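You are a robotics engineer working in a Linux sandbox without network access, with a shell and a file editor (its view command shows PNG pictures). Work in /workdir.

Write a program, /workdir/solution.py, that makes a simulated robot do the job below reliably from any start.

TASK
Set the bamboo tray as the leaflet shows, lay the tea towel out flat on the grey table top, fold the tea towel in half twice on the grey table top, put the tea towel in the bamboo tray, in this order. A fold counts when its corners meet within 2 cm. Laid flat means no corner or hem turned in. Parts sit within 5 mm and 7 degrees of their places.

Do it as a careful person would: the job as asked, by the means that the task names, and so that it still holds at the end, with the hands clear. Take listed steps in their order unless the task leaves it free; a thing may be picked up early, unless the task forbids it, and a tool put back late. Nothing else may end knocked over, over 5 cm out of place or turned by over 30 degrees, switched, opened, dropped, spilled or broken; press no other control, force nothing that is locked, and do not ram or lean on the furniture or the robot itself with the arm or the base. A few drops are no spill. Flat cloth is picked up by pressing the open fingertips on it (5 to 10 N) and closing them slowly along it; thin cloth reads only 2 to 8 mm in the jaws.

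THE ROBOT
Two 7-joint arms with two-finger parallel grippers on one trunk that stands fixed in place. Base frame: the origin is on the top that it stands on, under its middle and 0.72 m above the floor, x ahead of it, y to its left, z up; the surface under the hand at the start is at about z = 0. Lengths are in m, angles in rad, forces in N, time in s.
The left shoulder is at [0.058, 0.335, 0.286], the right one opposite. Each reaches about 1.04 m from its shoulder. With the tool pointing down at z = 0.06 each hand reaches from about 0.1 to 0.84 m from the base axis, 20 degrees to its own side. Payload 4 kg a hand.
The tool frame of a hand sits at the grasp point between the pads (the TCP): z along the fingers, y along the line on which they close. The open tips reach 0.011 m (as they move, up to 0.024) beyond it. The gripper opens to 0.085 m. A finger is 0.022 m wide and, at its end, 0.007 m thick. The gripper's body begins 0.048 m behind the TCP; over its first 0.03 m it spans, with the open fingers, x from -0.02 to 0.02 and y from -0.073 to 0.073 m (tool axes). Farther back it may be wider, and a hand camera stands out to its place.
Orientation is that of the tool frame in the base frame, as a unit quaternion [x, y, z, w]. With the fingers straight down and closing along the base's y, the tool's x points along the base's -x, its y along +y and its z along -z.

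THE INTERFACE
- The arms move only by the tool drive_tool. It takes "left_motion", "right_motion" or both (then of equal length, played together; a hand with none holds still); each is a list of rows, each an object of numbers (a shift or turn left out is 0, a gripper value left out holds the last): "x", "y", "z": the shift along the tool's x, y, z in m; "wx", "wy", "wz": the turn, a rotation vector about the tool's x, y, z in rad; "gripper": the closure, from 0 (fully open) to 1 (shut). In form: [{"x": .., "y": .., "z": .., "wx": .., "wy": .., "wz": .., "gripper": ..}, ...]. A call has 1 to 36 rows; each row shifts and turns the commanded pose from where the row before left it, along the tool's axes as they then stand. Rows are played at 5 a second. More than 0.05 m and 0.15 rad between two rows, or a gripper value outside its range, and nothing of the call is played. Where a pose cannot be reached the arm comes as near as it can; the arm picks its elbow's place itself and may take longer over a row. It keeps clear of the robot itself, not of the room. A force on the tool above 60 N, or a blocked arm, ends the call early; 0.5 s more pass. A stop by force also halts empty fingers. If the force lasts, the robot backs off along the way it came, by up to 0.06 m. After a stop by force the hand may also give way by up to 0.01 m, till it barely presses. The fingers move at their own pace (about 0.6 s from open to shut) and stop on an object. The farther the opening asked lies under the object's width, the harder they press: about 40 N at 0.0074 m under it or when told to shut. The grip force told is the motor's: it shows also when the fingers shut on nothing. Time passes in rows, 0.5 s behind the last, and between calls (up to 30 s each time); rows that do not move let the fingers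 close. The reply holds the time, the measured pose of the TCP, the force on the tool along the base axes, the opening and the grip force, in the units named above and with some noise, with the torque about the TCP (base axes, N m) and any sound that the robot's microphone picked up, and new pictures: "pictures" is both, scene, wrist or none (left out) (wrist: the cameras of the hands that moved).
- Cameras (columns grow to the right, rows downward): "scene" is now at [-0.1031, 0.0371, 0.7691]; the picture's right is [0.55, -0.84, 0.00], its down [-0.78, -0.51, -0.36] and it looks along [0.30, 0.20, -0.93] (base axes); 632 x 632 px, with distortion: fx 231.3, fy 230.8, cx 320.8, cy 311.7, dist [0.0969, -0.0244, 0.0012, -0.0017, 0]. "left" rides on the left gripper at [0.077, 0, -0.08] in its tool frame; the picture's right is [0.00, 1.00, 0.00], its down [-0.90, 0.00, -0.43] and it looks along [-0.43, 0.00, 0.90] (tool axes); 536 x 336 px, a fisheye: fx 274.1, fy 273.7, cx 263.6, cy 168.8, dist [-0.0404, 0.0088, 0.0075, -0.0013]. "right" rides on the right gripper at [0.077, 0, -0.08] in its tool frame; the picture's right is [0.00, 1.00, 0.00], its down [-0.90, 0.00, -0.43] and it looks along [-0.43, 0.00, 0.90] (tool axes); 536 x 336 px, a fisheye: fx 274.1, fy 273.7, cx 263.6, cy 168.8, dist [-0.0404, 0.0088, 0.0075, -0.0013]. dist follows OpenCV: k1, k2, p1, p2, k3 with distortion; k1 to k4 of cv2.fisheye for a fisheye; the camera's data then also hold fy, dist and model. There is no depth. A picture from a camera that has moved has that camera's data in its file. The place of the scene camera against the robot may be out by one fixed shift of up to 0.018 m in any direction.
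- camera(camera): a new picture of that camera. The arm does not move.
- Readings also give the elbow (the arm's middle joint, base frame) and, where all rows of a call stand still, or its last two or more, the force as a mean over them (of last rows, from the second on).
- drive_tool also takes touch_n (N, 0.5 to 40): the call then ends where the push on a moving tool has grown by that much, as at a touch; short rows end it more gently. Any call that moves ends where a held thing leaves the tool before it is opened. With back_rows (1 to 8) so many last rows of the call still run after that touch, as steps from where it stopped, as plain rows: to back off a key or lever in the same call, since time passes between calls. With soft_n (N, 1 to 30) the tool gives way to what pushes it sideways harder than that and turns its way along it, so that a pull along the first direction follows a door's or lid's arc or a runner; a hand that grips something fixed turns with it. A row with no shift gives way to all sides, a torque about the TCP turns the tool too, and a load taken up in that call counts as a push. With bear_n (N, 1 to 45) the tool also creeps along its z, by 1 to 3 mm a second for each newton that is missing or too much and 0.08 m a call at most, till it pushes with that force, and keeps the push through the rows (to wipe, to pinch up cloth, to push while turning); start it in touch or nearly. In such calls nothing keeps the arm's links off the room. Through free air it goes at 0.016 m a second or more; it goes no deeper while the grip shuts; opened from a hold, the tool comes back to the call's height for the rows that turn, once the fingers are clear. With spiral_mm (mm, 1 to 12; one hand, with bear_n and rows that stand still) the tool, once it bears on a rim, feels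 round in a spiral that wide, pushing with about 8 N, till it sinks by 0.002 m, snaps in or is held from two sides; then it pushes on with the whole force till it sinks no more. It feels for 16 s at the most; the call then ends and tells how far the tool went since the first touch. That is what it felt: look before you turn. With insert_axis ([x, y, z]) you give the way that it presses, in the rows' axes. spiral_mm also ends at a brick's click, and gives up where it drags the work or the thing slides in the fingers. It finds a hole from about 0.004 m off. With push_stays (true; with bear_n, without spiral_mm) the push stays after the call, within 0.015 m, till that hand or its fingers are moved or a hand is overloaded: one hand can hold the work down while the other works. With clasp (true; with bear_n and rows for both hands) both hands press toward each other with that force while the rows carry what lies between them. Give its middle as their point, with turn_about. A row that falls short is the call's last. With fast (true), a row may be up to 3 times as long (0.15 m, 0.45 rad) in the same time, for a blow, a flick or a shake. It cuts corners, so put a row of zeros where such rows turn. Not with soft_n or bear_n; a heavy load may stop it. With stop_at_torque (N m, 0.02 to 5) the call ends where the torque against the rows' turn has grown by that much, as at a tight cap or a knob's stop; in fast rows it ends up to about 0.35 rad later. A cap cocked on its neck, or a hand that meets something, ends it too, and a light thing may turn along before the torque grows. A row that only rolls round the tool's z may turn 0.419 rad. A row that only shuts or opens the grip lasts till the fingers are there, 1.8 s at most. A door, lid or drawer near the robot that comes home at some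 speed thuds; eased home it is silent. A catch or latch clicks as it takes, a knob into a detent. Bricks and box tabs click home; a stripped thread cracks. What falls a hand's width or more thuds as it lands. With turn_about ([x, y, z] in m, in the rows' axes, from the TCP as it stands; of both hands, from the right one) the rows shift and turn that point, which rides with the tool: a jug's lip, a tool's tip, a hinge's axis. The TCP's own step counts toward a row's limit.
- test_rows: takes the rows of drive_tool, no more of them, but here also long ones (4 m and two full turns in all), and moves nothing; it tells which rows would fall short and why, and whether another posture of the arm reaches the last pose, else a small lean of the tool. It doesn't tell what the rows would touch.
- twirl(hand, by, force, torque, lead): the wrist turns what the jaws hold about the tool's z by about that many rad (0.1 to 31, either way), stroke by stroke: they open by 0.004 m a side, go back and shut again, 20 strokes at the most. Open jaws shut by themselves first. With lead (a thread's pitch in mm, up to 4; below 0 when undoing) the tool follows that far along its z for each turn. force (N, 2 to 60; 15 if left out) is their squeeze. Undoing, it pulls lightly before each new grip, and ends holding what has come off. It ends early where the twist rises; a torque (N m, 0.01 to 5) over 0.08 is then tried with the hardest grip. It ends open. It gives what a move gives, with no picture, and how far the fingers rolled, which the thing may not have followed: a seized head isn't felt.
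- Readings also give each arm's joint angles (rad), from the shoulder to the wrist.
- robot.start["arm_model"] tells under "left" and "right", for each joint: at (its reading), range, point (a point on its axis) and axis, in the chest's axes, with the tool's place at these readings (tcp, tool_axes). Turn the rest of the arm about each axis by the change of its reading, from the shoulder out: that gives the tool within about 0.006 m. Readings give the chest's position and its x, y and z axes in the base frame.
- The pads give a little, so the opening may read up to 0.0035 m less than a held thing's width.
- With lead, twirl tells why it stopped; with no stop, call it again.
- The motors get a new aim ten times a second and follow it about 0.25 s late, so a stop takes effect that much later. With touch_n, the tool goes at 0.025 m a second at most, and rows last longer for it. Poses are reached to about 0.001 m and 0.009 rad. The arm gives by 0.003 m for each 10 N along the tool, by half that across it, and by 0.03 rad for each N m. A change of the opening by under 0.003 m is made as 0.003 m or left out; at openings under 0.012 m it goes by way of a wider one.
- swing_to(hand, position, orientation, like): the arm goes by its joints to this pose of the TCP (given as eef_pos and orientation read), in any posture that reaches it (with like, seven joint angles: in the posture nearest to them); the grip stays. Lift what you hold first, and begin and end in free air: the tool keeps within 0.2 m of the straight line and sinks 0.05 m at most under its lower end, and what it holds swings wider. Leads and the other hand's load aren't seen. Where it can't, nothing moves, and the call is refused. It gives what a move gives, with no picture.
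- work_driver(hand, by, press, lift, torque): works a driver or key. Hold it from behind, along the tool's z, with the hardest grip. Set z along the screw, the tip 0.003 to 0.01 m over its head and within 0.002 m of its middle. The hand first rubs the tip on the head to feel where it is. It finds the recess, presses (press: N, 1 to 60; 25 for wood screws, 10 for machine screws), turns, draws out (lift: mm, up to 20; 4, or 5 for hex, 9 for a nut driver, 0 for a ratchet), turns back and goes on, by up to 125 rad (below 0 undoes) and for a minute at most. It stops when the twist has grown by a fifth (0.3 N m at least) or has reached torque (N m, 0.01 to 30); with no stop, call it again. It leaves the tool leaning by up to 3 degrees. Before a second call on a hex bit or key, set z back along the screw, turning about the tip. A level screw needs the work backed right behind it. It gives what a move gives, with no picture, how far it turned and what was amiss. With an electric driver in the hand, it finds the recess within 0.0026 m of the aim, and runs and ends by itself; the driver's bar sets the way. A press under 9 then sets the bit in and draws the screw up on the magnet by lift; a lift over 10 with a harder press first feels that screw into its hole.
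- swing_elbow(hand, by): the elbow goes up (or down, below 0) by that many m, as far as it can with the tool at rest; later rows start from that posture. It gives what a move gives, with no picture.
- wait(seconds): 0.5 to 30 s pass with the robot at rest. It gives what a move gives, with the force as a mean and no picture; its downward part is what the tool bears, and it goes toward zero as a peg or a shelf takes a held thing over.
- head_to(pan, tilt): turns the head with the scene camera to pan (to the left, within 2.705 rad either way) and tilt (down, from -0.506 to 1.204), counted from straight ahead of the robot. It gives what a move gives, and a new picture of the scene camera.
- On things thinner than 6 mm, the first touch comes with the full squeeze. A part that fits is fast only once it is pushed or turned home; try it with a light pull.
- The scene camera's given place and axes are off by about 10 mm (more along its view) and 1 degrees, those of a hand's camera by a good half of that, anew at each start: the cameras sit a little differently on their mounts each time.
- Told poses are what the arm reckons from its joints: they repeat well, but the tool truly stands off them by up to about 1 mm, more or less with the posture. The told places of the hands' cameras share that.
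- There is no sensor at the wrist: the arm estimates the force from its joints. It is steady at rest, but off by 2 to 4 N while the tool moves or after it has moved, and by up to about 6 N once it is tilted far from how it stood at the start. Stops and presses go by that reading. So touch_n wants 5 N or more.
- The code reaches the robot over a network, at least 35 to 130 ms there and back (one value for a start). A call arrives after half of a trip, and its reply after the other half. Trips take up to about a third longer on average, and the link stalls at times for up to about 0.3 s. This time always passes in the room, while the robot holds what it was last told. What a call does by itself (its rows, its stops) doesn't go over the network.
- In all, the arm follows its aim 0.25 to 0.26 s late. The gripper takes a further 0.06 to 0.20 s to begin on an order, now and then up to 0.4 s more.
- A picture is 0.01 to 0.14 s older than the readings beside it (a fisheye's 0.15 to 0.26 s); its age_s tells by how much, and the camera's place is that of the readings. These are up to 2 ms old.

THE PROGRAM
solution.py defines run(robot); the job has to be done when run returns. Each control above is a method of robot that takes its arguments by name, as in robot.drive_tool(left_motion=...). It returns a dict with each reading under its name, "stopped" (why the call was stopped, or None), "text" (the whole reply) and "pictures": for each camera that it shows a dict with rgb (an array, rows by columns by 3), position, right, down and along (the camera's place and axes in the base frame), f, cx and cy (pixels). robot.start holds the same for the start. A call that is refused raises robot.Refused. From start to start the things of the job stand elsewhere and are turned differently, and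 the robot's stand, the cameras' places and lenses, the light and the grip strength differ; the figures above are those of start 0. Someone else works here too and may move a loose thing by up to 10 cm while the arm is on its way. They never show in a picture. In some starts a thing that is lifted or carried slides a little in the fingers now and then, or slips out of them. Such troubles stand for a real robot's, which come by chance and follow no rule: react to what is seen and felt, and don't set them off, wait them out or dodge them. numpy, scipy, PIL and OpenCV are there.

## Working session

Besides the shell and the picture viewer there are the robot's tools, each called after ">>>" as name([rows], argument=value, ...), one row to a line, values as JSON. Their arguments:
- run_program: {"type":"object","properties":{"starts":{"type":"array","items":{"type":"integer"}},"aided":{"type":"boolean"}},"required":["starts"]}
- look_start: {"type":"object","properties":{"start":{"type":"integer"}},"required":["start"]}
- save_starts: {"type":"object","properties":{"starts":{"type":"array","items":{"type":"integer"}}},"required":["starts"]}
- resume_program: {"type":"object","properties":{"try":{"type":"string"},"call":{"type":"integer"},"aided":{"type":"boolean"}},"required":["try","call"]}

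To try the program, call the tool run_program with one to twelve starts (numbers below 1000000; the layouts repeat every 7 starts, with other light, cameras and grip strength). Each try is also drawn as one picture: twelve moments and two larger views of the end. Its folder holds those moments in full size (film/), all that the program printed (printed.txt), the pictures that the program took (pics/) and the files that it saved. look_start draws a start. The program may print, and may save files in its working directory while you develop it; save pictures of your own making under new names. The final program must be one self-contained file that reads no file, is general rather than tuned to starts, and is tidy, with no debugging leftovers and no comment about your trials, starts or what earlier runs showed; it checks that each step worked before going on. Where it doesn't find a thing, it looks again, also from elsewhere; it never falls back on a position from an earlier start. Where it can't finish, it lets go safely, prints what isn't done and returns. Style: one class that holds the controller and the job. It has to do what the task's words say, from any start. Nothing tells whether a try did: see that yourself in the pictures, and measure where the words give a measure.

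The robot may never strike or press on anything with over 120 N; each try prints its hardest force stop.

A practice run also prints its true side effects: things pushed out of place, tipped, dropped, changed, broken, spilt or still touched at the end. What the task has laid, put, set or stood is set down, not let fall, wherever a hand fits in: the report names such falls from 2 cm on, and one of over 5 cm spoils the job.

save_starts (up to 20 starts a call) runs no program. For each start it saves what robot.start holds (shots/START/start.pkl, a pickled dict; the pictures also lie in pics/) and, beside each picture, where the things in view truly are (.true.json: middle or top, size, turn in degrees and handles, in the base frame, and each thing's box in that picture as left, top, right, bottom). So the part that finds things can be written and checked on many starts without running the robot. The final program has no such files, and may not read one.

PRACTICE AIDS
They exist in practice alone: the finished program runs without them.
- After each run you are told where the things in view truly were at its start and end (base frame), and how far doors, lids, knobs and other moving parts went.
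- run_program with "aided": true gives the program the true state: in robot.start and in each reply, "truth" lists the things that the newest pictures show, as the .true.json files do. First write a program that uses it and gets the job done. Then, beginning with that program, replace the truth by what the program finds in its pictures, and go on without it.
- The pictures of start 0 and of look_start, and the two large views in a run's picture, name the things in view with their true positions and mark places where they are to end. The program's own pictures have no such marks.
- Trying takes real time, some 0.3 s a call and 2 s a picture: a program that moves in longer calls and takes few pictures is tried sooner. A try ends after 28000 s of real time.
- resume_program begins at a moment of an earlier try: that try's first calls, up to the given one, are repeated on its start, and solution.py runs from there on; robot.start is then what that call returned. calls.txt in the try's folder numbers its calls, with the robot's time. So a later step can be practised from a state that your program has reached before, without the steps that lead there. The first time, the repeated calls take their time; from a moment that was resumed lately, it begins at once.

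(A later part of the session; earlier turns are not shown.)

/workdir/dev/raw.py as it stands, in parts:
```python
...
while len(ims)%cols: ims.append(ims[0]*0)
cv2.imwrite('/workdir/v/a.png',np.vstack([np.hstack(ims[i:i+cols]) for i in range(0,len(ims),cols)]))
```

```bash
cd /workdir; cat runs/082_start171/printed.txt | head; ls runs/082_start171/pics | wc -l; ls runs/082_start171/film; for s in 170 171 172 173 174 175 176 177 178 179 180 181; do echo $s $(wc -l < runs/082_start$s/calls.txt) $(tail -1 runs/082_start$s/calls.txt | cut -c1-100); done; cat dev/x.sh; cat dev/t18.py; diff dev/src_1540/60_fold* src/60_fold*; diff dev/src_1540/50_cloth* src/50_cloth*
```

```text
170
00_0s.png
01_45s.png
02_86s.png
03_123s.png
04_184s.png
05_272s.png
06_434s.png
07_600s.png
08_783s.png
09_921s.png
10_1079s.png
11_1206s.png
170 367 367 682.3 s swing_to
171 585 585 1205.7 s drive_tool
172 367 367 690.8 s drive_tool
173 367 367 689.5 s drive_tool
174 588 588 1254.4 s drive_tool
175 372 372 694.4 s drive_tool
176 367 367 693.8 s drive_tool
177 687 687 1417.1 s drive_tool
178 384 384 730.5 s drive_tool
179 398 398 762.7 s drive_tool
180 470 470 947.0 s drive_tool
181 368 368 689.4 s drive_tool
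#!/bin/bash
cd /workdir; for d in runs/$1*_start${2:-}*; do echo "== ${d: -8}"; grep -E "NOTE (X|REP|grips|span|draw|felt|straddle)|REFUSED" $d/log.txt | grep -v "REP FLAT" | sed -E 's/NOTE (X |REP )?//; s/grips .* \[.*\] ([-0-9]+)[.0-9]* 0\.([0-9]{2}).*/g\1:\2/; s/span 0\.([0-9]{2}).*/s\1/; s/draw.*/draw/; s/straddle (.)[a-z]* 0\.0(..).*/\1\2/; s/shut [0-9]+ 0?//' | tr '\n' ' ' | tr -d ',' | sed -E 's/ (open|iron|FOLD|IRON|STOW|SUB held|TURNED)/\n  \1/g'; echo; done
# t18.py cols H res run:n ... close views
import sys; sys.path.insert(0,'/workdir/dev')
from tv import *
ims=[]
for a in sys.argv[4:]:
    R,n=a.split(':'); R=glob.glob('/workdir/runs/'+R.replace('_','_start'))[0]; j=job(R); j.note=lambda *a:None
    v=load(j,glob.glob(R+f'/p{int(n):04d}_*.pkl')[0]); c=np.array(v['truth']['tea towel']['own_corners']); H,res=float(sys.argv[2]),float(sys.argv[3]); m=uv(np.array(v['truth']['tea towel']['centre']))
    g=j.grid(m,H,res)[::-1]; im=bgr(j.sample(v,j.lifted(g[...,:1]*U+g[...,1:]*V,0.005))); im=(im*(150/max(60,j.table_colour(v).mean()))).clip(0,255).astype(np.uint8)
    px=lambda p:(int(round((uv(p)[0]-m[0]+H)/res)),int(round((m[1]+H-uv(p)[1])/res)))
    for k,p in enumerate(c): cv2.circle(im,px(p),2,[(0,0,255),(0,160,0),(255,0,0),(0,0,0)][k],-1)
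    cv2.putText(im,a,(2,12),0,0.45,(0,0,0),1); ims.append(im)
mont(ims,int(sys.argv[1]))
10c10,11
<         right, left = self.towel_corners(towel, margins).mean(1)
---
>         first = self.PITCH / 2 - 0.006 * np.sign(np.diff(margins).ravel())
>         right, left = (self.lattice_point(towel["lattice"], (place - first) / self.PITCH) for place in self.CREASE)
12,13c13
<         span, across = np.linalg.norm(left - right) - 0.06, self.edge[0] + np.pi / 2
<         middle, direction = middle + 0.0057 * self.heading(direction + np.pi / 2), direction + 0.008
---
>         span, across = np.linalg.norm(left - right), self.edge[0] + np.pi / 2
172c172
<             puckered = np.isnan(strip["lattice"][..., 0]).sum() > 1
---
>             puckered = np.isnan(strip["lattice"][:2]).any()
```

```bash
cd /workdir; cat src/50_cloth*; cat src/05_init*
```

```text
    # ------------------------------------------------------------------ seeing the towel

    def towel_map(self, view, centre, half, z=0.003):
        """The table round the centre from above: its points, their redness and their two shades."""
        points = self.grid(centre, half, self.PIXEL)
        colours = np.log((self.sample(view, self.lifted(points, z)) + 10) / (self.table_colour(view) + 10))
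        red = ndimage.gaussian_filter(np.minimum(colours @ [1, -2.5, 1.5], colours @ [1, -1, 0]), 0.8)
        smooth = ndimage.gaussian_filter(np.nan_to_num(red), 1)
        peaks = (smooth == ndimage.maximum_filter(smooth, 9)) & (smooth > 0.3)
        if peaks.sum() < 3:
            return None
        level = np.percentile(red[peaks & np.isfinite(red)], 70)
        weights = np.maximum(smooth - 0.45 * level, 0)
        sums = [ndimage.uniform_filter(weights * part, 7) for part in (points[..., 0], points[..., 1], 1)]
        peaks &= smooth > 0.55 * level
        towel = dict(points=points, red=red, warm=colours[..., 0], cold=colours[..., 2],
                     dots=np.column_stack([part[peaks] / sums[2][peaks] for part in sums[:2]]))
        self.trace_stripes(towel)
        towel["lattice"] = self.lattice(towel)
        return towel

    def map_values(self, towel, layer, points):
        columns, rows = np.moveaxis((points - towel["points"][0, 0]) / self.PIXEL, -1, 0)
        return ndimage.map_coordinates(towel[layer], [rows, columns], order=1, cval=np.nan)

    def trace_stripes(self, towel):
        """Adds to the map the four stripes of each crossing, which of them end at a hem, and the towel's area."""
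        dots, radii = towel["dots"], np.arange(0.0, 0.062, 0.001)
        fan = self.heading(np.radians(np.arange(0, 360, 4)))
        rays = self.map_values(towel, "red", dots[:, None, None] + fan[:, None] * radii[:, None])
        lines = np.nan_to_num(rays[..., 10:30]).clip(0, 0.2).sum(-1).reshape(-1, 2, 45).sum(1)
        first = lines.argmax(1)
        across = first[:, None] + np.arange(16, 30)
        second = first + 16 + np.take_along_axis(lines, across % 45, 1).argmax(1)
        picks = np.column_stack([first, second, first + 45, second + 45]) % 90
        ways, rays = fan[picks], np.take_along_axis(rays, picks[..., None], 1)
        limit = max(0.03, 0.5 * np.percentile(np.nan_to_num(rays[..., 20]), 65))
        lengths = radii[np.argmax(~(rays > limit) | (radii == radii[-1]), -1)]

        ends = dots[:, None] + ways * lengths[..., None]
        patch = self.grid(np.zeros(2), 0.008, 0.004).reshape(-1, 2)
        beyond = self.map_values(towel, "red", (ends + 0.016 * ways)[:, :, None] + patch).max(-1)
        free = (lengths > 0.007) & (lengths < 0.033) & (beyond < 1.2 * limit)
        owners, outward = np.nonzero(free)[0], ways[free]
        offsets = dots[owners] - dots[owners, None]
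        beside = (np.abs(np.linalg.norm(offsets, axis=-1) - self.PITCH) < 0.01) & (outward @ outward.T > 0.85) \
            & (np.abs((offsets * outward).sum(-1)) < 0.016) & (np.abs(lengths[free] - lengths[free][:, None]) < 0.008)
        hems = np.full(free.shape, -1)
        hems[free] = connected_components(beside, directed=False)[1]
        for hem in np.unique(hems[free]):
            if np.median(np.abs(lengths[hems == hem][:, None] - self.MARGINS).min(1)) > 0.003:
                hems[hems == hem] = -1

        near = np.linalg.norm(towel["points"][:, :, None] - dots, axis=-1).min(-1) < 0.06
        stripes = ndimage.binary_opening(near & (towel["red"] > limit))
        apart = ndimage.distance_transform_edt(~stripes) * self.PIXEL > 0.025
        area = ndimage.binary_fill_holes(ndimage.distance_transform_edt(~apart) * self.PIXEL > 0.025)
        towel.update(ways=ways, lengths=lengths, hems=hems, stripes=stripes, area=area)

    def hem_points(self, towel):
        """For each stripe that ends at a hem: a point to pinch it at, the way out, and the hem's number.

        Fourth comes how many stripes show on both hems of the corner that the stripe is next to, if any;
        there the point keeps its distance from the other hem, too.
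        """
        hems = towel["hems"]
        counts = np.bincount(hems.ravel() + 1)[hems + 1] * (hems >= 0)
        dots, arms = np.nonzero(counts > 1)
        ahead, beside = (towel["ways"] * ((counts > 1) * (towel["lengths"] - inset - self.deeper))[..., None]
                         for inset in (0.016, 0.022))
        points = towel["dots"][dots] + ahead[dots, arms] + beside[dots, arms - 1] + beside[dots, arms - 3]
        corners = np.minimum(counts[dots, arms], np.maximum(counts[dots, arms - 1], counts[dots, arms - 3]))
        return points, towel["ways"][dots, arms], hems[dots, arms], corners

    def crossings_beside(self, towel, hem):
        """The row of crossings next to a hem, as far as it shows, also where the hem lies on another layer."""
        dots, ways = towel["dots"], towel["ways"]
        row = np.argwhere(towel["hems"] == hem).tolist()
        for dot, arm in row:
            for side in (1, 3):
                gaps = np.linalg.norm(dots - dots[dot] - self.PITCH * ways[dot, arm - side], axis=1)
                likeness = ways[gaps.argmin()] @ ways[dot, arm]
                beside = [gaps.argmin(), likeness.argmax()]
                if gaps.min() < 0.009 and likeness.max() > 0.96 and beside not in row:
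                    row.append(beside)
        return dots[[dot for dot, _ in row]]

    def rim_points(self, towel):
        """Points a little inside the towel's outline."""
        outline = max(self.outlines(towel["area"]), key=len)
        points = towel["points"][outline[::5, 0, 1], outline[::5, 0, 0]]
        return points + (0.014 + 1.5 * self.deeper) * self.heading(self.bearing(points.mean(0) - points))

    def towel_axes(self, towel):
        """Unit vectors along the stripes: the first near the table edge's direction, the second pointing inward."""
        turns = np.exp(4j * (self.bearing(towel["ways"]) - self.edge[0]))
        return self.heading(self.edge[0] + np.angle(turns.sum()) / 4 + np.array([0, np.pi / 2]))

    def lattice(self, towel):
        """The top layer's crossings as an array, in their order along the towel's axes; NaN where one doesn't show."""
        dots, axes = towel["dots"], self.towel_axes(towel)
        drooping = self.on_table(dots)[:, 1] < 0.002
        queue = [np.linalg.norm(dots - dots.mean(0), axis=1).argmin()]
        cells = {queue[0]: (0, 0)}
        for dot in queue:
            for step in ((1, 0), (0, 1), (-1, 0), (0, -1)):
                way = step @ axes + towel["ways"][dot, np.argmax(towel["ways"][dot] @ (step @ axes))]
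                gaps = np.linalg.norm(dots - dots[dot] - self.PITCH * way / np.linalg.norm(way), axis=1)
                if gaps.min() < 0.009 and gaps.argmin() not in cells and not drooping[gaps.argmin()]:
                    cells[gaps.argmin()] = np.add(cells[dot], step)
                    queue.append(gaps.argmin())
        cells = np.array(list(cells.values()))
        lattice = np.full((*np.ptp(cells, axis=0) + 1, 2), np.nan)
        lattice[tuple((cells - cells.min(0)).T)] = dots[queue]
        return lattice

    @staticmethod
    def lattice_point(lattice, cell):
        """Where the cloth lies at these lattice coordinates, going by the crossings near them."""
        cells = np.argwhere(np.isfinite(lattice[..., 0]))
        weights = 1 / (0.5 + np.linalg.norm(cells - cell, axis=1)[:, None]) ** 2
        terms = np.column_stack([np.ones(len(cells)), cells - cell])
        return np.linalg.lstsq(terms * weights, lattice[tuple(cells.T)] * weights, rcond=None)[0][0]

    def stripe_ends(self, towel, axis, end):
        """How far the stripes run on beyond the lattice's low (0) or high (1) end of this axis, in any layer."""
        rows = np.moveaxis(towel["lattice"], axis, 0)[::1 - 2 * end]
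        outer, inner = (np.array([self.lattice_point(rows, (row, k)) for k in range(rows.shape[1])]) for row in (0, 1))
        ways, radii = self.heading(self.bearing(outer - inner))[:, None], np.arange(0, 0.07, 0.001)
        lines, side = outer[:, None] + ways * radii[:, None], self.turned(ways, np.pi / 2)
        rays = np.max([self.map_values(towel, "red", lines + by * side) for by in np.linspace(-0.012, 0.012, 7)], 0)
        red = rays > 0.5 * np.nanmedian(self.map_values(towel, "red", (outer + inner) / 2))
        ends = np.argmin(ndimage.grey_closing(red, (1, 7)) & (radii < radii[-1]), 1)
        seen = np.isfinite(rays[np.arange(len(ends)), ends])
        return radii[ends[seen] if seen.any() else ends]

    def margins(self, towel):
        """How far the hems lie beyond the outer crossings: for each of the towel's axes, backward and forward."""
        return np.array([[np.median(self.stripe_ends(towel, axis, end)) for end in (0, 1)] for axis in (0, 1)])

    @staticmethod
    def face_up(margins):
        """Which face of the towel shows, 1 or -1, going by how its wide margins follow each other round it."""
        return np.sign(np.prod(np.diff(margins)))

    def towel_corners(self, towel, margins):
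        """The corners of the top layer, indexed by the low (0) or high (1) end of each of the towel's axes."""
        lattice = towel["lattice"]
        cells = margins / self.PITCH * [-1, 1] + np.outer(np.subtract(lattice.shape[:2], 1), [0, 1])
        return np.array([[self.lattice_point(lattice, (x, y)) for y in cells[1]] for x in cells[0]])

    def lies_open(self, towel):
        """Whether nearly all crossings show in their lattice."""
        if towel is None:
            return False
        shown = np.isfinite(towel["lattice"][..., 0])
        return sorted(shown.shape) == sorted(self.LATTICE) and shown.sum() >= shown.size - 2

    def turned_in(self, towel):
        """How much is missing from the open towel's hems where that is most, and from each of its corners."""
        margins = self.margins(towel)
        hems = [margins[axis, end] - self.stripe_ends(towel, axis, end).min() for axis, end in np.ndindex(2, 2)]
        hems += list(self.PITCH - margins.sum(1))
        places, steps = self.towel_corners(towel, margins), np.arange(-0.006, 0.03, 0.001)
        corners = np.zeros((2, 2))
        for ends in np.ndindex(2, 2):
            line = places[ends] + np.outer(steps, (1 - 2 * np.array(ends)) @ self.towel_axes(towel))
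            shades = np.array([self.map_values(towel, layer, line) for layer in ("warm", "cold")])
            rim = (np.abs(shades[:, 4:] - shades[:, :-4]).max(0) > 0.055) & (self.on_table(line[:-4])[:, 1] > 0.002)
            cloth = rim | (self.map_values(towel, "red", line[4:]) > 0.15) | (steps[4:] == steps[-1])
            corners[ends] = steps[4 + cloth.argmax()]
        self.note('missing',np.array(hems)*1e3,corners.ravel()*1e3)
        return max(hems), corners

    def towel_bounds(self, towel):
        """The towel's axes, and the least and the greatest coordinates along them that any layer reaches."""
        axes = self.towel_axes(towel)
        return axes, *np.percentile(towel["points"][towel["stripes"]] @ axes.T, (0.2, 99.8), axis=0)

    def stick_out(self, towel, margins, ends):
        """How far lower layers stand out beyond the top layer's corner at these ends of the towel's axes."""
        ways = self.towel_axes(towel) * (2 * np.array(ends) - 1)[:, None]
        places = towel["points"][towel["stripes"]] @ ways.T
        near = np.linalg.norm(places - places[places.sum(1).argmax()], axis=1) < 0.06
        gaps = np.percentile(places[near], 99, axis=0) - ways @ self.towel_corners(towel, margins)[ends]
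        # The lattice may have run on over a lower layer, by a whole pitch.
        return np.linalg.norm(np.maximum((gaps + 0.012) % self.PITCH - 0.012, 0))

    @staticmethod
    def shows_lattice(towel):
        return towel is not None and min(towel["lattice"].shape[:2]) >= 3

    def is_folded(self, towel, size, margins, corners, allowed):
        """Whether the folded towel has this size, and its layers meet at these corners."""
        if not self.shows_lattice(towel):
            return False
        _, low, high = self.towel_bounds(towel)
        gap = max(self.stick_out(towel, np.array(margins), ends) for ends in corners)
        self.note('X folded', np.round((high - low - size) * 1e3), np.round(gap * 1e3), towel['lattice'].shape[:2])
        return np.abs(high - low - size).max() < 0.018 + self.slack and gap < allowed + self.slack
    WRIST = 0.31

    # The tray in its own axes: half sides, heights, and the wells from the largest to the smallest.
    TRAY = np.array([0.13, 0.16])
    RIM, BLOCK, FLOOR = 0.024, 0.018, 0.006
    WELLS = np.array([[-0.0931, 0.1155], [-0.0143, 0.1155], [0.0534, 0.1155], [0.1063, 0.1155]])
    WELL_RADII = (0.0288, 0.0208, 0.0167, 0.0116)
    RECESS = np.array([0.0, -0.041])
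    BOARD = np.array([0.115, 0.075])

    # The parts in the leaflet's order. A part is known by the circles (rings) that it shows at the
    # height rim; it is gripped with the fingertips depth below its top, and ends with its foot at seat.
    PARTS = {
        "cup": dict(height=0.062, rim=0.062, rings=(0.0283, 0.024), grip=0.055, depth=0.03, well=0, seat=0.006),
        "infuser": dict(height=0.052, rim=0.052, rings=(0.029, 0.0272), grip=0.058, depth=0.013, well=0, seat=0.026,
                        into="cup"),
        "lid": dict(height=0.029, rim=0.011, rings=(0.0293,), grip=0.0156, depth=0.014, well=0, seat=0.071,
                    into="infuser"),
        "bowl": dict(height=0.042, rim=0.042, rings=(0.029, 0.026), grip=0.0565, depth=0.018, well=1, seat=0.006,
                     tint=(-1.0, 2.0, -1.0)),
        "jar": dict(height=0.052, rim=0.051, rings=(0.015,), grip=0.031, depth=0.026, well=2, seat=0.006),
        "timer": dict(height=0.072, rim=0.072, rings=(0.0108,), grip=0.022, depth=0.028, well=3, seat=0.006,
                      tint=(-0.5, 0.0, 0.5)),
    }

    # The towel's stripes cross in a lattice of this pitch and count, and run on to a hem by one of these margins.
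    PITCH, LATTICE, MARGINS = 0.04, (9, 7), np.array([0.0145, 0.026])
    # Where the hands pinch it for the first fold, measured on the cloth from its near right corner.
    CREASE = np.array([[0.023, 0.1445], [0.327, 0.1445]])
    # The pixel of the towel's maps, and the openings for a pinch at a hem and for one amid the cloth.
    PIXEL, PINCH, WIDE = 0.002, 0.038, 0.055
    # After so many seconds of work the towel isn't laid out again.
    PATIENCE = 2000

    def __init__(self, robot):
        self.robot = robot
        self.state = robot.start
        self.arms = robot.start["arm_model"]
        self.mounts = {camera: np.zeros(6) for camera in HANDS + ("scene",)}
        self.edge = None
        self.tray = None
        self.board = None
        self.board_home = None
        self.loose = {}
        self.placed = []
        self.head = None
        self.deeper = 0.0
        self.slack = 0.0
        self.backward = False
        self.random = np.random.default_rng(0)
```

```bash
cd /workdir; for s in 171 174 177 180 178 179; do echo == $s; ls runs/082_start$s/pics | grep png | tail -n +1 | awk -F_ '{printf "%s_%s ", $1, substr($2,1,1)}'; echo; done; sed -n 280,350p runs/082_start171/calls.txt | cut -c1-60 | tr '\n' ';'
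```

```text
== 171
000_l 000_r 000_s 002_s 007_r 010_r 014_r 017_r 021_r 024_r 029_l 033_l 036_l 040_l 043_l 047_l 050_l 054_l 058_l 061_l 067_l 075_l 084_l 088_l 093_l 101_l 109_l 113_l 117_l 125_l 133_l 137_l 141_l 149_l 157_l 161_l 165_l 173_l 188_l 191_l 194_l 199_l 206_l 214_l 217_l 221_l 225_l 228_l 232_l 240_l 248_l 251_l 255_r 258_r 262_r 270_r 277_l 293_r 312_r 332_r 350_r 363_r 386_r 395_r 414_r 419_l 423_l 426_l 442_r 461_r 480_r 499_r 517_r 534_r 556_r 565_r 584_r 587_l 598_r 615_r 619_r 627_r 633_l 637_l 640_l 
== 174
000_l 000_r 000_s 002_s 007_r 011_r 014_r 018_r 021_r 025_r 030_l 034_l 037_l 041_l 044_l 048_l 051_l 055_l 059_l 062_l 068_l 076_l 085_l 089_l 094_l 102_l 111_l 115_l 119_l 127_l 135_l 139_l 143_l 151_l 159_l 163_l 167_l 175_l 183_l 186_l 190_l 198_l 206_l 209_l 214_r 217_r 220_r 229_r 236_l 253_r 272_r 292_r 312_r 325_r 349_r 358_r 377_r 382_l 385_l 388_l 404_r 420_r 438_r 458_r 477_r 495_r 507_r 526_r 539_r 562_r 571_r 590_r 593_l 604_r 621_r 625_r 633_r 639_l 642_l 645_l 
== 177
000_l 000_r 000_s 002_s 007_r 011_r 014_r 018_r 021_r 025_r 030_l 034_l 037_l 041_l 044_l 048_l 052_l 056_l 060_l 063_l 069_l 082_l 086_l 089_l 094_l 110_l 113_l 117_l 122_l 134_l 138_l 141_l 146_l 160_l 164_l 167_l 172_l 179_l 187_l 191_l 195_l 198_l 201_l 206_l 214_l 222_l 225_l 229_l 237_l 244_l 248_l 252_l 260_l 267_l 270_l 275_l 282_l 290_l 293_l 297_l 305_l 312_l 315_l 320_r 323_r 326_r 335_r 341_l 358_r 376_r 396_r 414_r 427_r 449_r 459_r 477_r 483_l 486_l 489_l 505_r 521_r 539_r 555_r 572_r 591_r 610_r 629_r 641_r 664_r 673_r 692_r 695_l 706_r 723_r 727_r 735_r 741_l 744_l 747_l 
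== 180
000_l 000_r 000_s 002_s 007_r 010_r 014_r 017_r 021_r 024_r 029_l 033_l 036_l 040_l 043_l 047_l 050_l 054_l 057_l 061_l 066_l 074_l 083_l 087_l 092_l 096_l 100_l 103_l 109_l 117_l 125_l 129_l 133_l 141_l 149_l 152_l 157_l 165_l 173_l 176_l 181_l 188_l 196_l 199_l 204_l 212_l 219_l 223_l 227_r 230_r 234_r 242_r 249_l 266_r 285_r 305_r 324_r 344_r 364_r 382_r 401_r 414_r 437_r 447_r 466_r 469_l 480_r 497_r 501_r 509_r 515_l 519_l 522_l 
== 178
000_l 000_r 000_s 002_s 007_r 010_r 014_r 018_r 021_r 025_r 030_l 034_l 037_l 041_l 044_l 048_l 051_l 055_l 059_l 062_l 068_l 076_l 085_l 089_l 094_l 102_l 110_l 114_l 118_l 126_l 134_l 138_l 142_l 150_l 158_l 162_l 166_l 174_l 182_l 185_l 189_l 197_l 205_l 208_l 213_r 216_r 219_r 228_r 235_l 252_r 272_r 292_r 311_r 323_r 346_r 356_r 375_r 378_l 389_r 406_r 410_r 419_r 425_l 428_l 431_l 
== 179
000_l 000_r 000_s 002_s 007_r 010_r 014_r 017_r 021_r 024_r 029_l 033_l 036_l 040_l 043_l 047_l 050_l 054_l 057_l 061_l 066_l 074_l 083_l 087_l 092_l 100_l 108_l 112_l 116_l 124_l 133_l 136_l 140_l 149_l 157_l 160_l 164_l 172_l 180_l 183_l 188_l 195_l 203_l 206_l 211_r 214_r 218_r 227_r 233_l 251_r 270_r 290_r 303_r 323_r 336_r 360_r 369_r 388_r 391_l 403_r 420_r 424_r 433_r 439_l 442_l 445_l 
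280 491.6 s drive_tool;281 494.2 s drive_tool;282 502.2 s drive_tool;283 503.8 s drive_tool;284 505.6 s drive_tool;285 507.3 s drive_tool;286 509.1 s drive_tool;287 510.3 s drive_tool;288 516.5 s drive_tool;289 517.9 s drive_tool;290 520.5 s drive_tool;291 521.5 s wait;292 521.6 s camera;293 523.4 s drive_tool;294 529.6 s drive_tool;295 530.8 s drive_tool;296 534.4 s drive_tool;297 535.7 s drive_tool;298 538.7 s drive_tool;299 541.2 s drive_tool;300 548.8 s drive_tool;301 550.4 s drive_tool;302 552.2 s drive_tool;303 554.0 s drive_tool;304 555.4 s drive_tool;305 561.8 s drive_tool;306 563.0 s drive_tool;307 565.6 s drive_tool;308 566.7 s wait;309 566.8 s camera;310 570.3 s drive_tool;311 572.2 s drive_tool;312 576.0 s drive_tool;313 577.2 s drive_tool;314 581.0 s drive_tool;315 583.0 s drive_tool;316 585.8 s drive_tool;317 586.7 s drive_tool;318 587.9 s drive_tool;319 590.3 s drive_tool;320 591.4 s wait;321 591.5 s camera;322 593.1 s drive_tool;323 600.3 s drive_tool;324 601.7 s drive_tool;325 610.1 s drive_tool;326 610.9 s drive_tool;327 613.3 s drive_tool;328 617.7 s drive_tool;329 619.2 s wait;330 620.9 s drive_tool;331 623.9 s drive_tool;332 625.5 s wait;333 628.9 s drive_tool;334 630.6 s drive_tool;335 632.6 s drive_tool;336 634.9 s drive_tool;337 636.1 s drive_tool;338 639.9 s drive_tool;339 641.3 s drive_tool;340 644.6 s drive_tool;341 645.7 s wait;342 645.8 s camera;343 649.5 s drive_tool;344 652.1 s drive_tool;345 653.1 s drive_tool;346 653.9 s drive_tool;347 654.9 s drive_tool;348 656.0 s drive_tool;349 659.1 s drive_tool;350 660.2 s wait;
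```

```bash
cd /workdir; cat > dev/m82.py <<'E'
import sys,glob,cv2,numpy as np
ims=[]
for a in sys.argv[2:]:
    s,n=a.split(':'); f=glob.glob(f'/workdir/runs/*_start{s}/pics/{int(n):03d}_*.png')[-1]
    im=cv2.imread(f); im=cv2.resize(im,(536,336)) if im.shape[1]!=536 else im
    im=im[:, 60:476].copy(); cv2.putText(im,a,(2,14),0,0.5,(0,0,0),1); ims.append(im)
c=int(sys.argv[1])
while len(ims)%c: ims.append(np.zeros_like(ims[0]))
cv2.imwrite('/workdir/v/a.png',np.vstack([np.hstack(ims[i:i+c]) for i in range(0,len(ims),c)]))
E
python3 dev/m82.py 4 171:312 171:332 171:350 171:363 171:386 171:395 171:414 171:442 171:517 171:534 171:556 171:584 171:598 171:615 171:619 171:565
```

```text
(no output)
```

View /workdir/v/a.png

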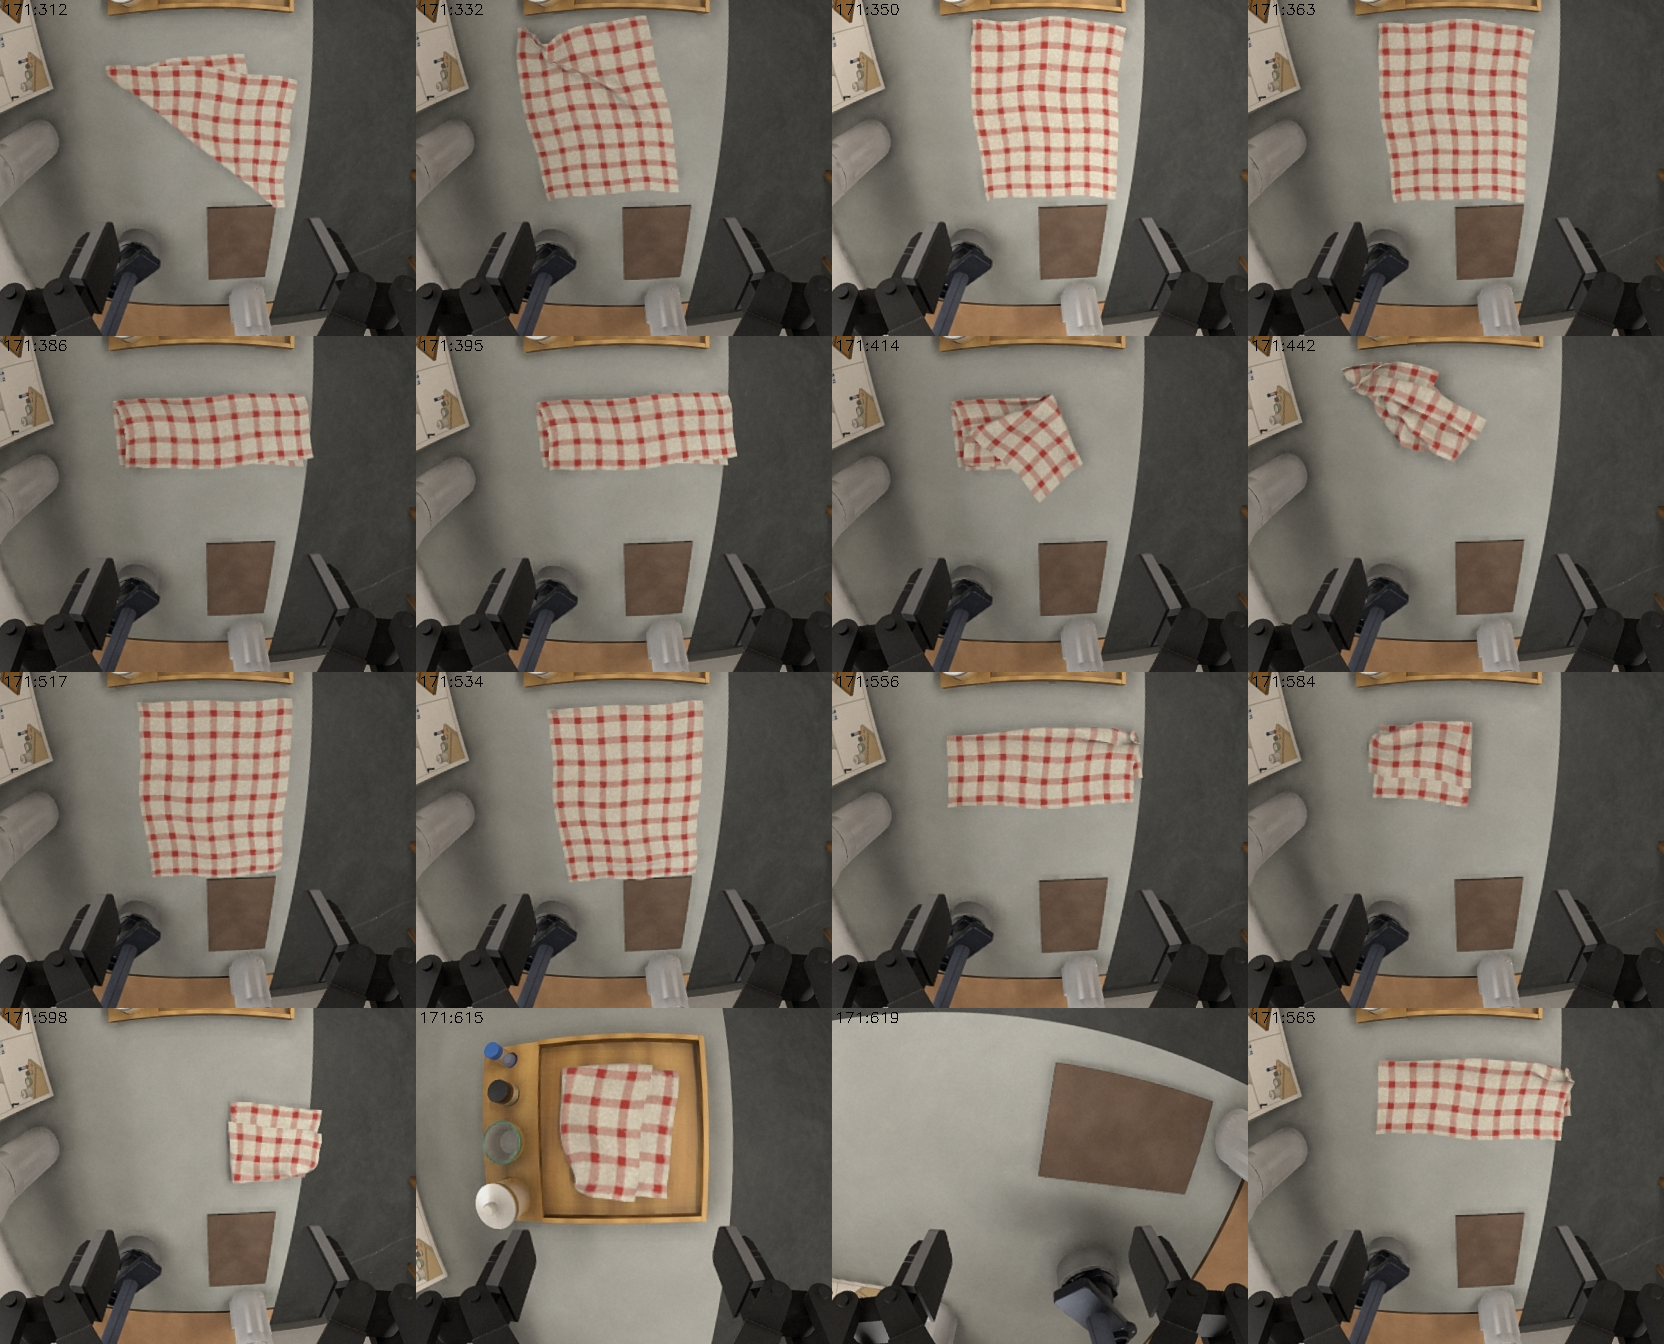

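```bash
cd /workdir; python3 dev/m82.py 4 174:325 174:349 174:358 174:377 174:539 174:562 174:590 174:621 177:427 177:449 177:459 177:477 177:641 177:664 177:692 177:723; cp v/a.png v/b.png;  python3 dev/m82.py 4 180:285 180:305 180:324 180:344 180:364 180:382 180:401 180:414 180:437 180:466 180:497 179:420 178:323 178:346 178:375 178:406
```

```text
(no output)
```

View /workdir/v/b.png

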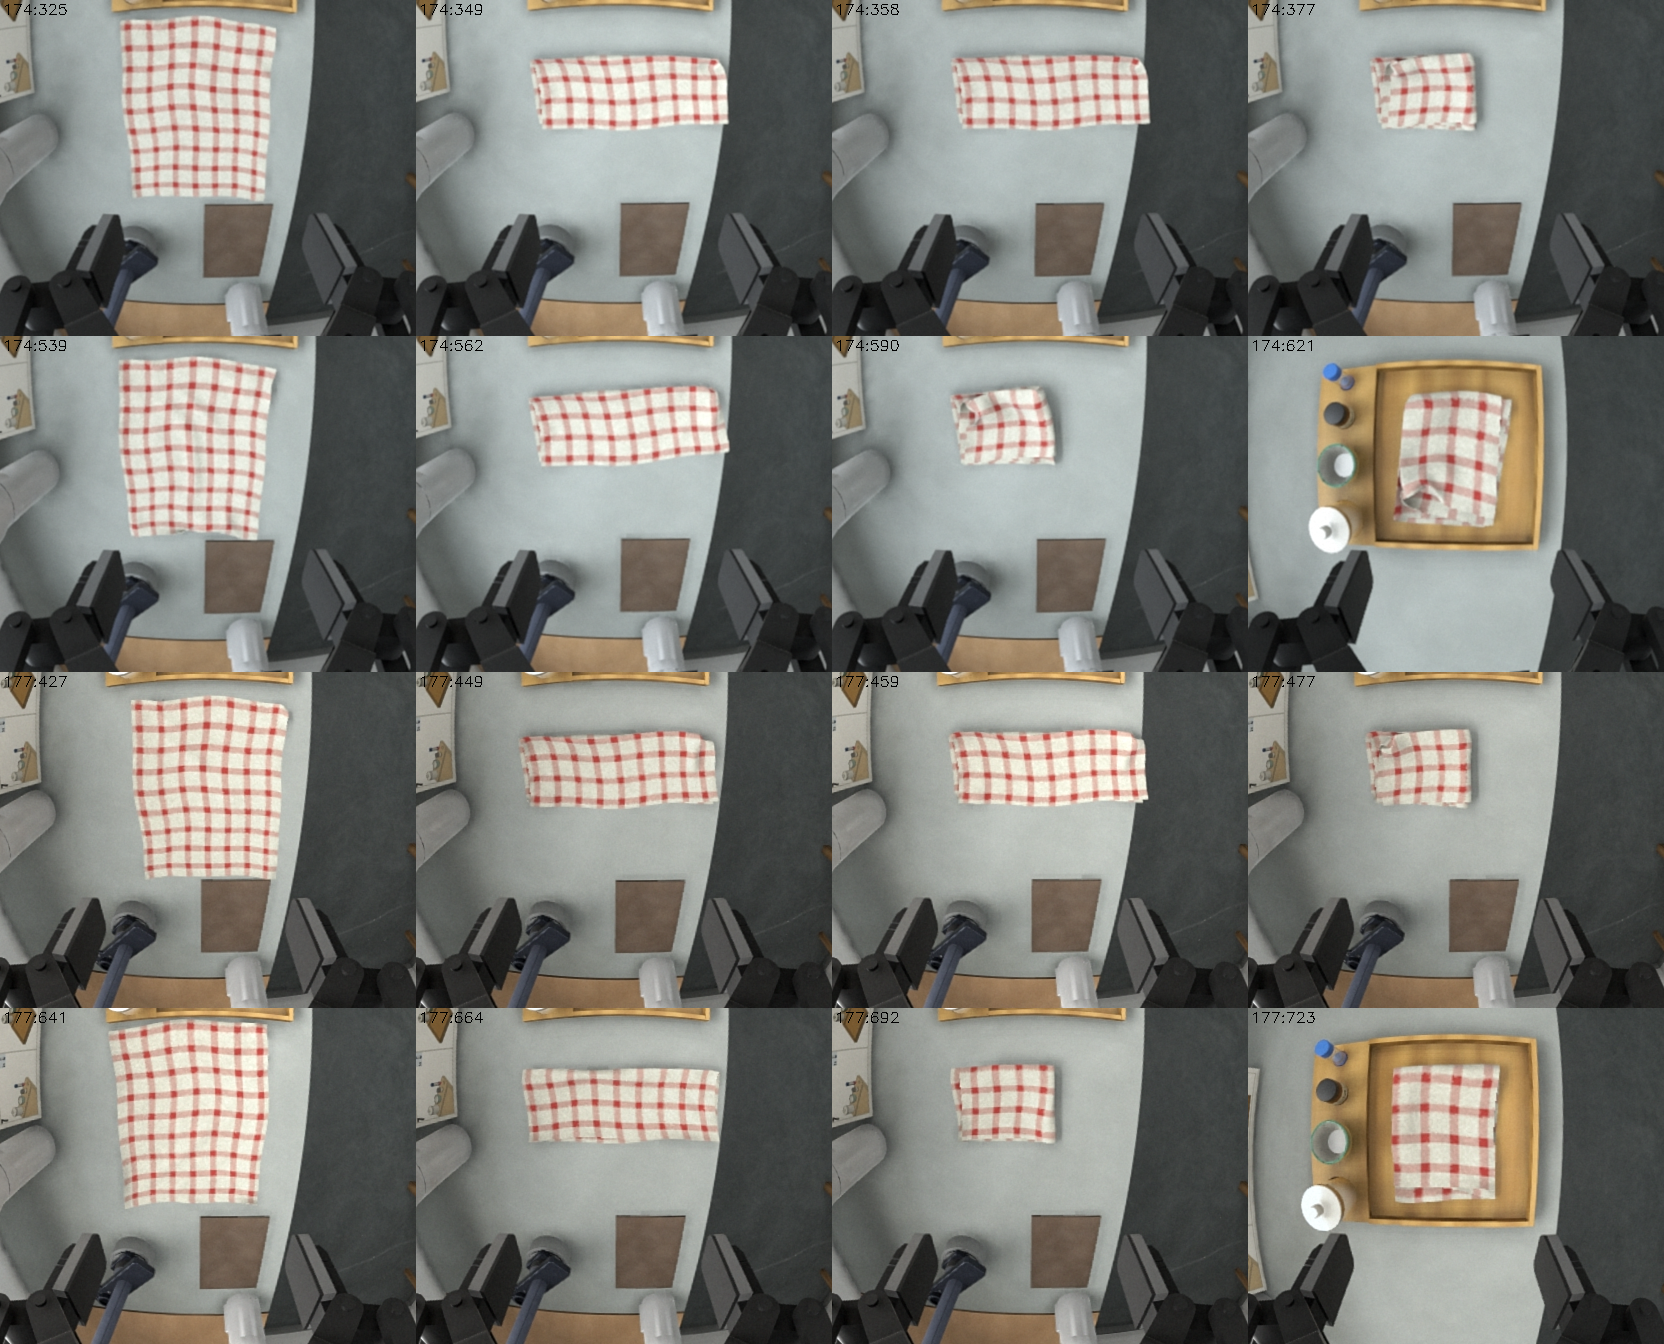

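View /workdir/v/a.png

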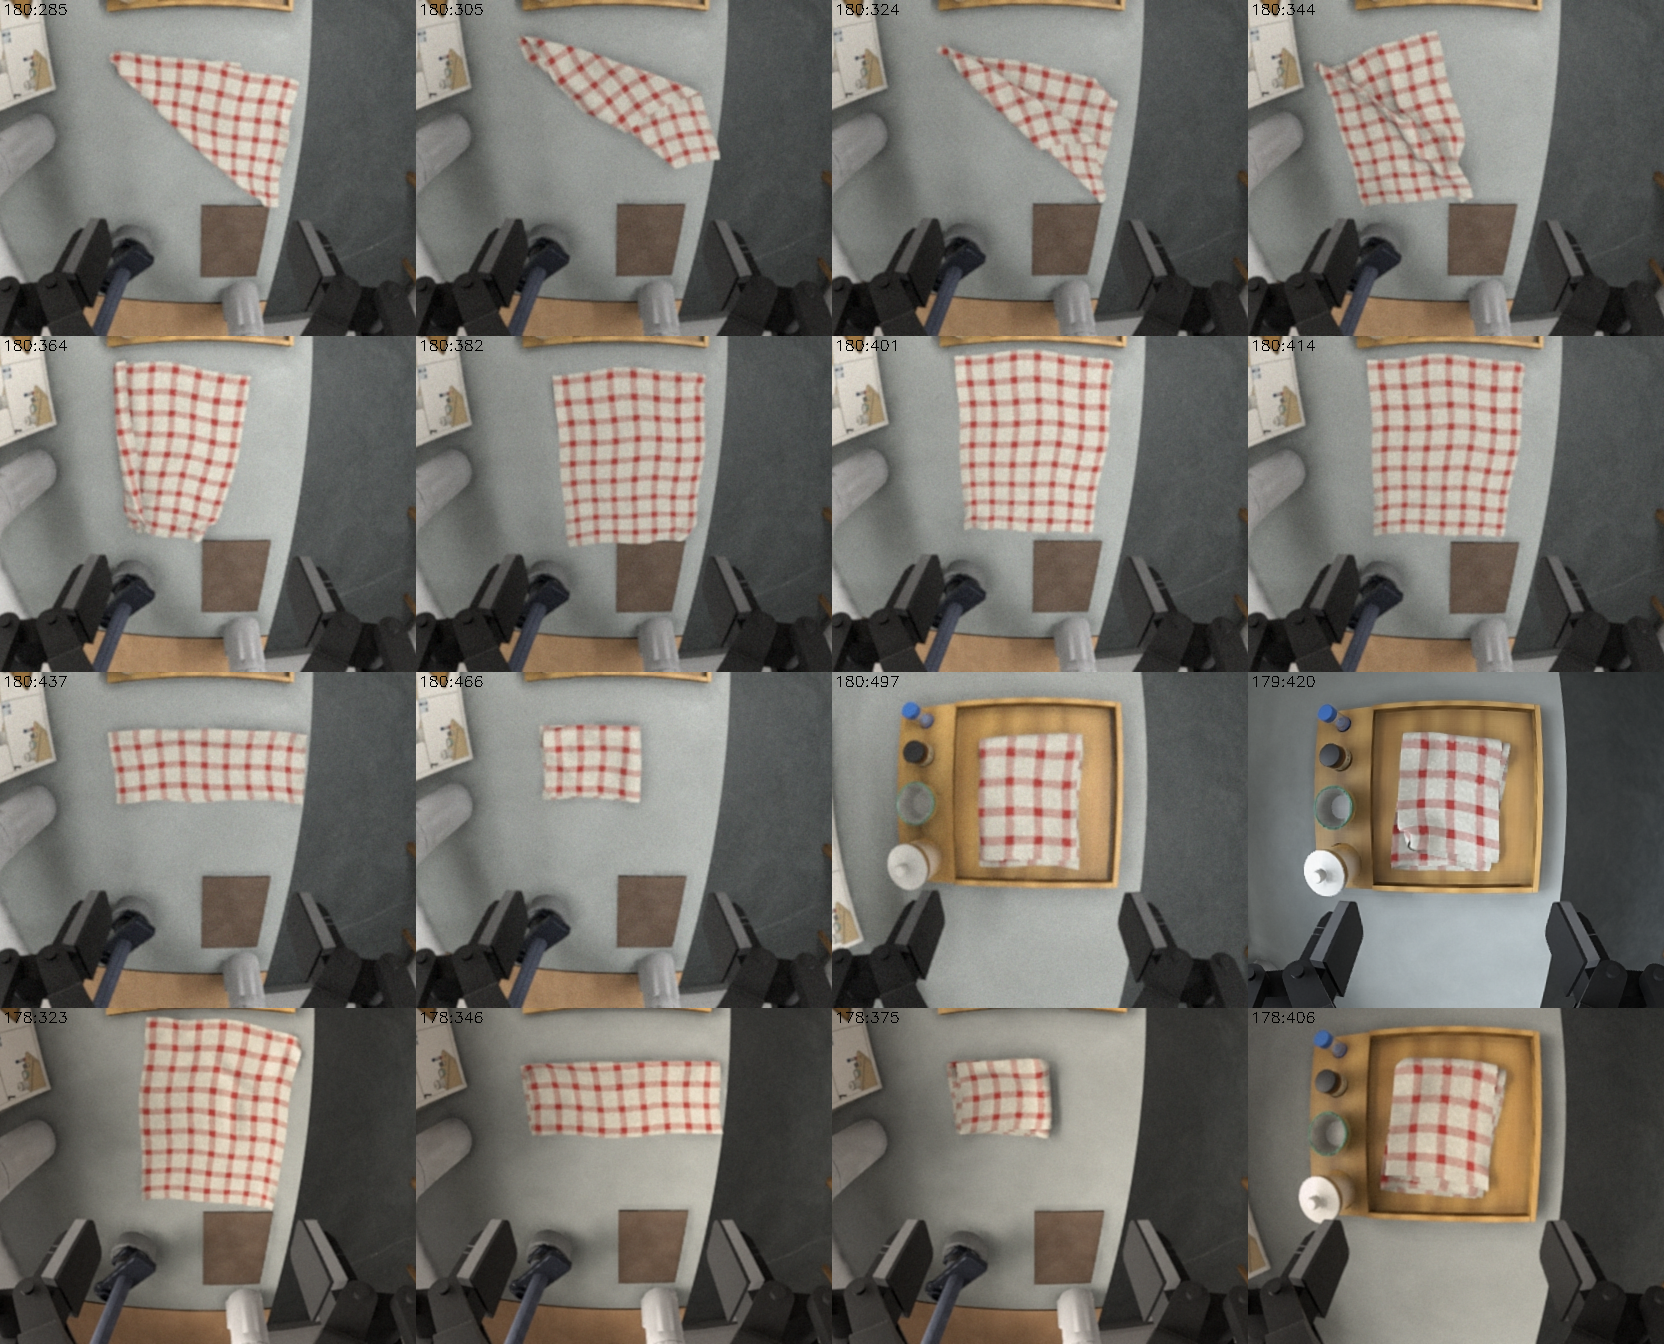

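```bash
cd /workdir; diff -r dev/src_1540 src; for s in 170 172 173 175 176 181; do echo $s $(ls runs/082_start$s/pics | grep _right.png | awk -F_ '{printf "%s ", $1}' | tr ' ' '\n' | tail -10 | tr '\n' ' '); done;  for s in 158 159 160 161 162 163 164 165 167 168 169; do echo $s $(ls runs/078_start$s/pics | grep _right.png | awk -F_ '{printf "%s ", $1}' | tr ' ' '\n' | tail -10 | tr '\n' ' '); done; ls runs/078_start158 | head -20
```

```text
diff -r dev/src_1540/05_init.py src/05_init.py
27a28,29
>     # Where the hands pinch it for the first fold, measured on the cloth from its near right corner.
>     CREASE = np.array([[0.023, 0.1445], [0.327, 0.1445]])
29a32,33
>     # After so many seconds of work the towel isn't laid out again.
>     PATIENCE = 2000
diff -r dev/src_1540/55_spread.py src/55_spread.py
18c18
<         middle = self.spot(0.297, 0.2)
---
>         middle = self.spot(0.3, 0.2)
22c22
<         self.move("right", self.viewpoint("right", self.lifted(middle, 0), 0.385, self.edge[0]), opening=0.085)
---
>         self.move("right", self.viewpoint("right", self.lifted(middle, 0), 0.405, self.edge[0]), opening=0.085)
294c294
<         for _ in range(40):
---
>         while self.state["time_s"] < self.PATIENCE:
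308c308
<                     allowed = min(allowed + 0.004, 0.02)
---
>                     allowed = min(allowed + 0.003, 0.012)
diff -r dev/src_1540/60_fold.py src/60_fold.py
10c10,11
<         right, left = self.towel_corners(towel, margins).mean(1)
---
>         first = self.PITCH / 2 - 0.006 * np.sign(np.diff(margins).ravel())
>         right, left = (self.lattice_point(towel["lattice"], (place - first) / self.PITCH) for place in self.CREASE)
12,13c13
<         span, across = np.linalg.norm(left - right) - 0.06, self.edge[0] + np.pi / 2
<         middle, direction = middle + 0.0057 * self.heading(direction + np.pi / 2), direction + 0.008
---
>         span, across = np.linalg.norm(left - right), self.edge[0] + np.pi / 2
172c172
<             puckered = np.isnan(strip["lattice"][..., 0]).sum() > 1
---
>             puckered = np.isnan(strip["lattice"][:2]).any()
170 270 290 303 326 335 354 369 386 391 399
172 272 292 305 328 337 357 372 389 393 401
173 273 293 306 328 338 357 372 389 393 401
175 272 291 309 332 341 360 375 392 396 405
176 273 293 306 329 338 357 372 389 393 402
181 273 293 306 329 339 358 373 390 394 402
158 271 291 304 327 337 359 374 391 395 403
159 273 293 306 329 339 361 376 393 397 405
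160 315 335 348 371 381 402 417 433 438 446
161 271 291 304 327 337 359 374 391 395 403
162 274 294 307 330 340 362 377 394 398 406
163 304 324 337 362 371 393 408 424 429 437
164 272 292 305 328 338 360 375 392 396 404
165 313 326 349 359 368 390 405 422 426 434
167 291 310 327 350 360 381 396 412 417 425
168 271 291 304 327 337 359 374 391 395 403
169 273 294 307 330 340 362 377 394 398 406
calls.txt
film
film.png
log.txt
p0002_scene.pkl
p0006_right.pkl
p0009_right.pkl
p0012_right.pkl
p0015_right.pkl
p0018_right.pkl
p0021_right.pkl
p0025_left.pkl
p0028_left.pkl
p0031_left.pkl
p0034_left.pkl
p0037_left.pkl
p0040_left.pkl
p0043_left.pkl
p0046_left.pkl
p0049_left.pkl
```

```bash
cd /workdir; sed -i 's/im=im\[:, 60:476\].copy()/im=cv2.resize(im[0:220,150:400],None,fx=1.3,fy=1.3)/' dev/m82.py; python3 dev/m82.py 6 170:326 172:328 173:328 175:332 176:329 181:329 170:354 172:357 173:357 175:360 176:357 181:358 158:327 159:329 160:371 161:327 162:330 164:328 158:359 159:361 160:402 161:359 162:362 164:360 163:362 167:350 168:327 169:330 179:360 179:388
```

```text
(no output)
```

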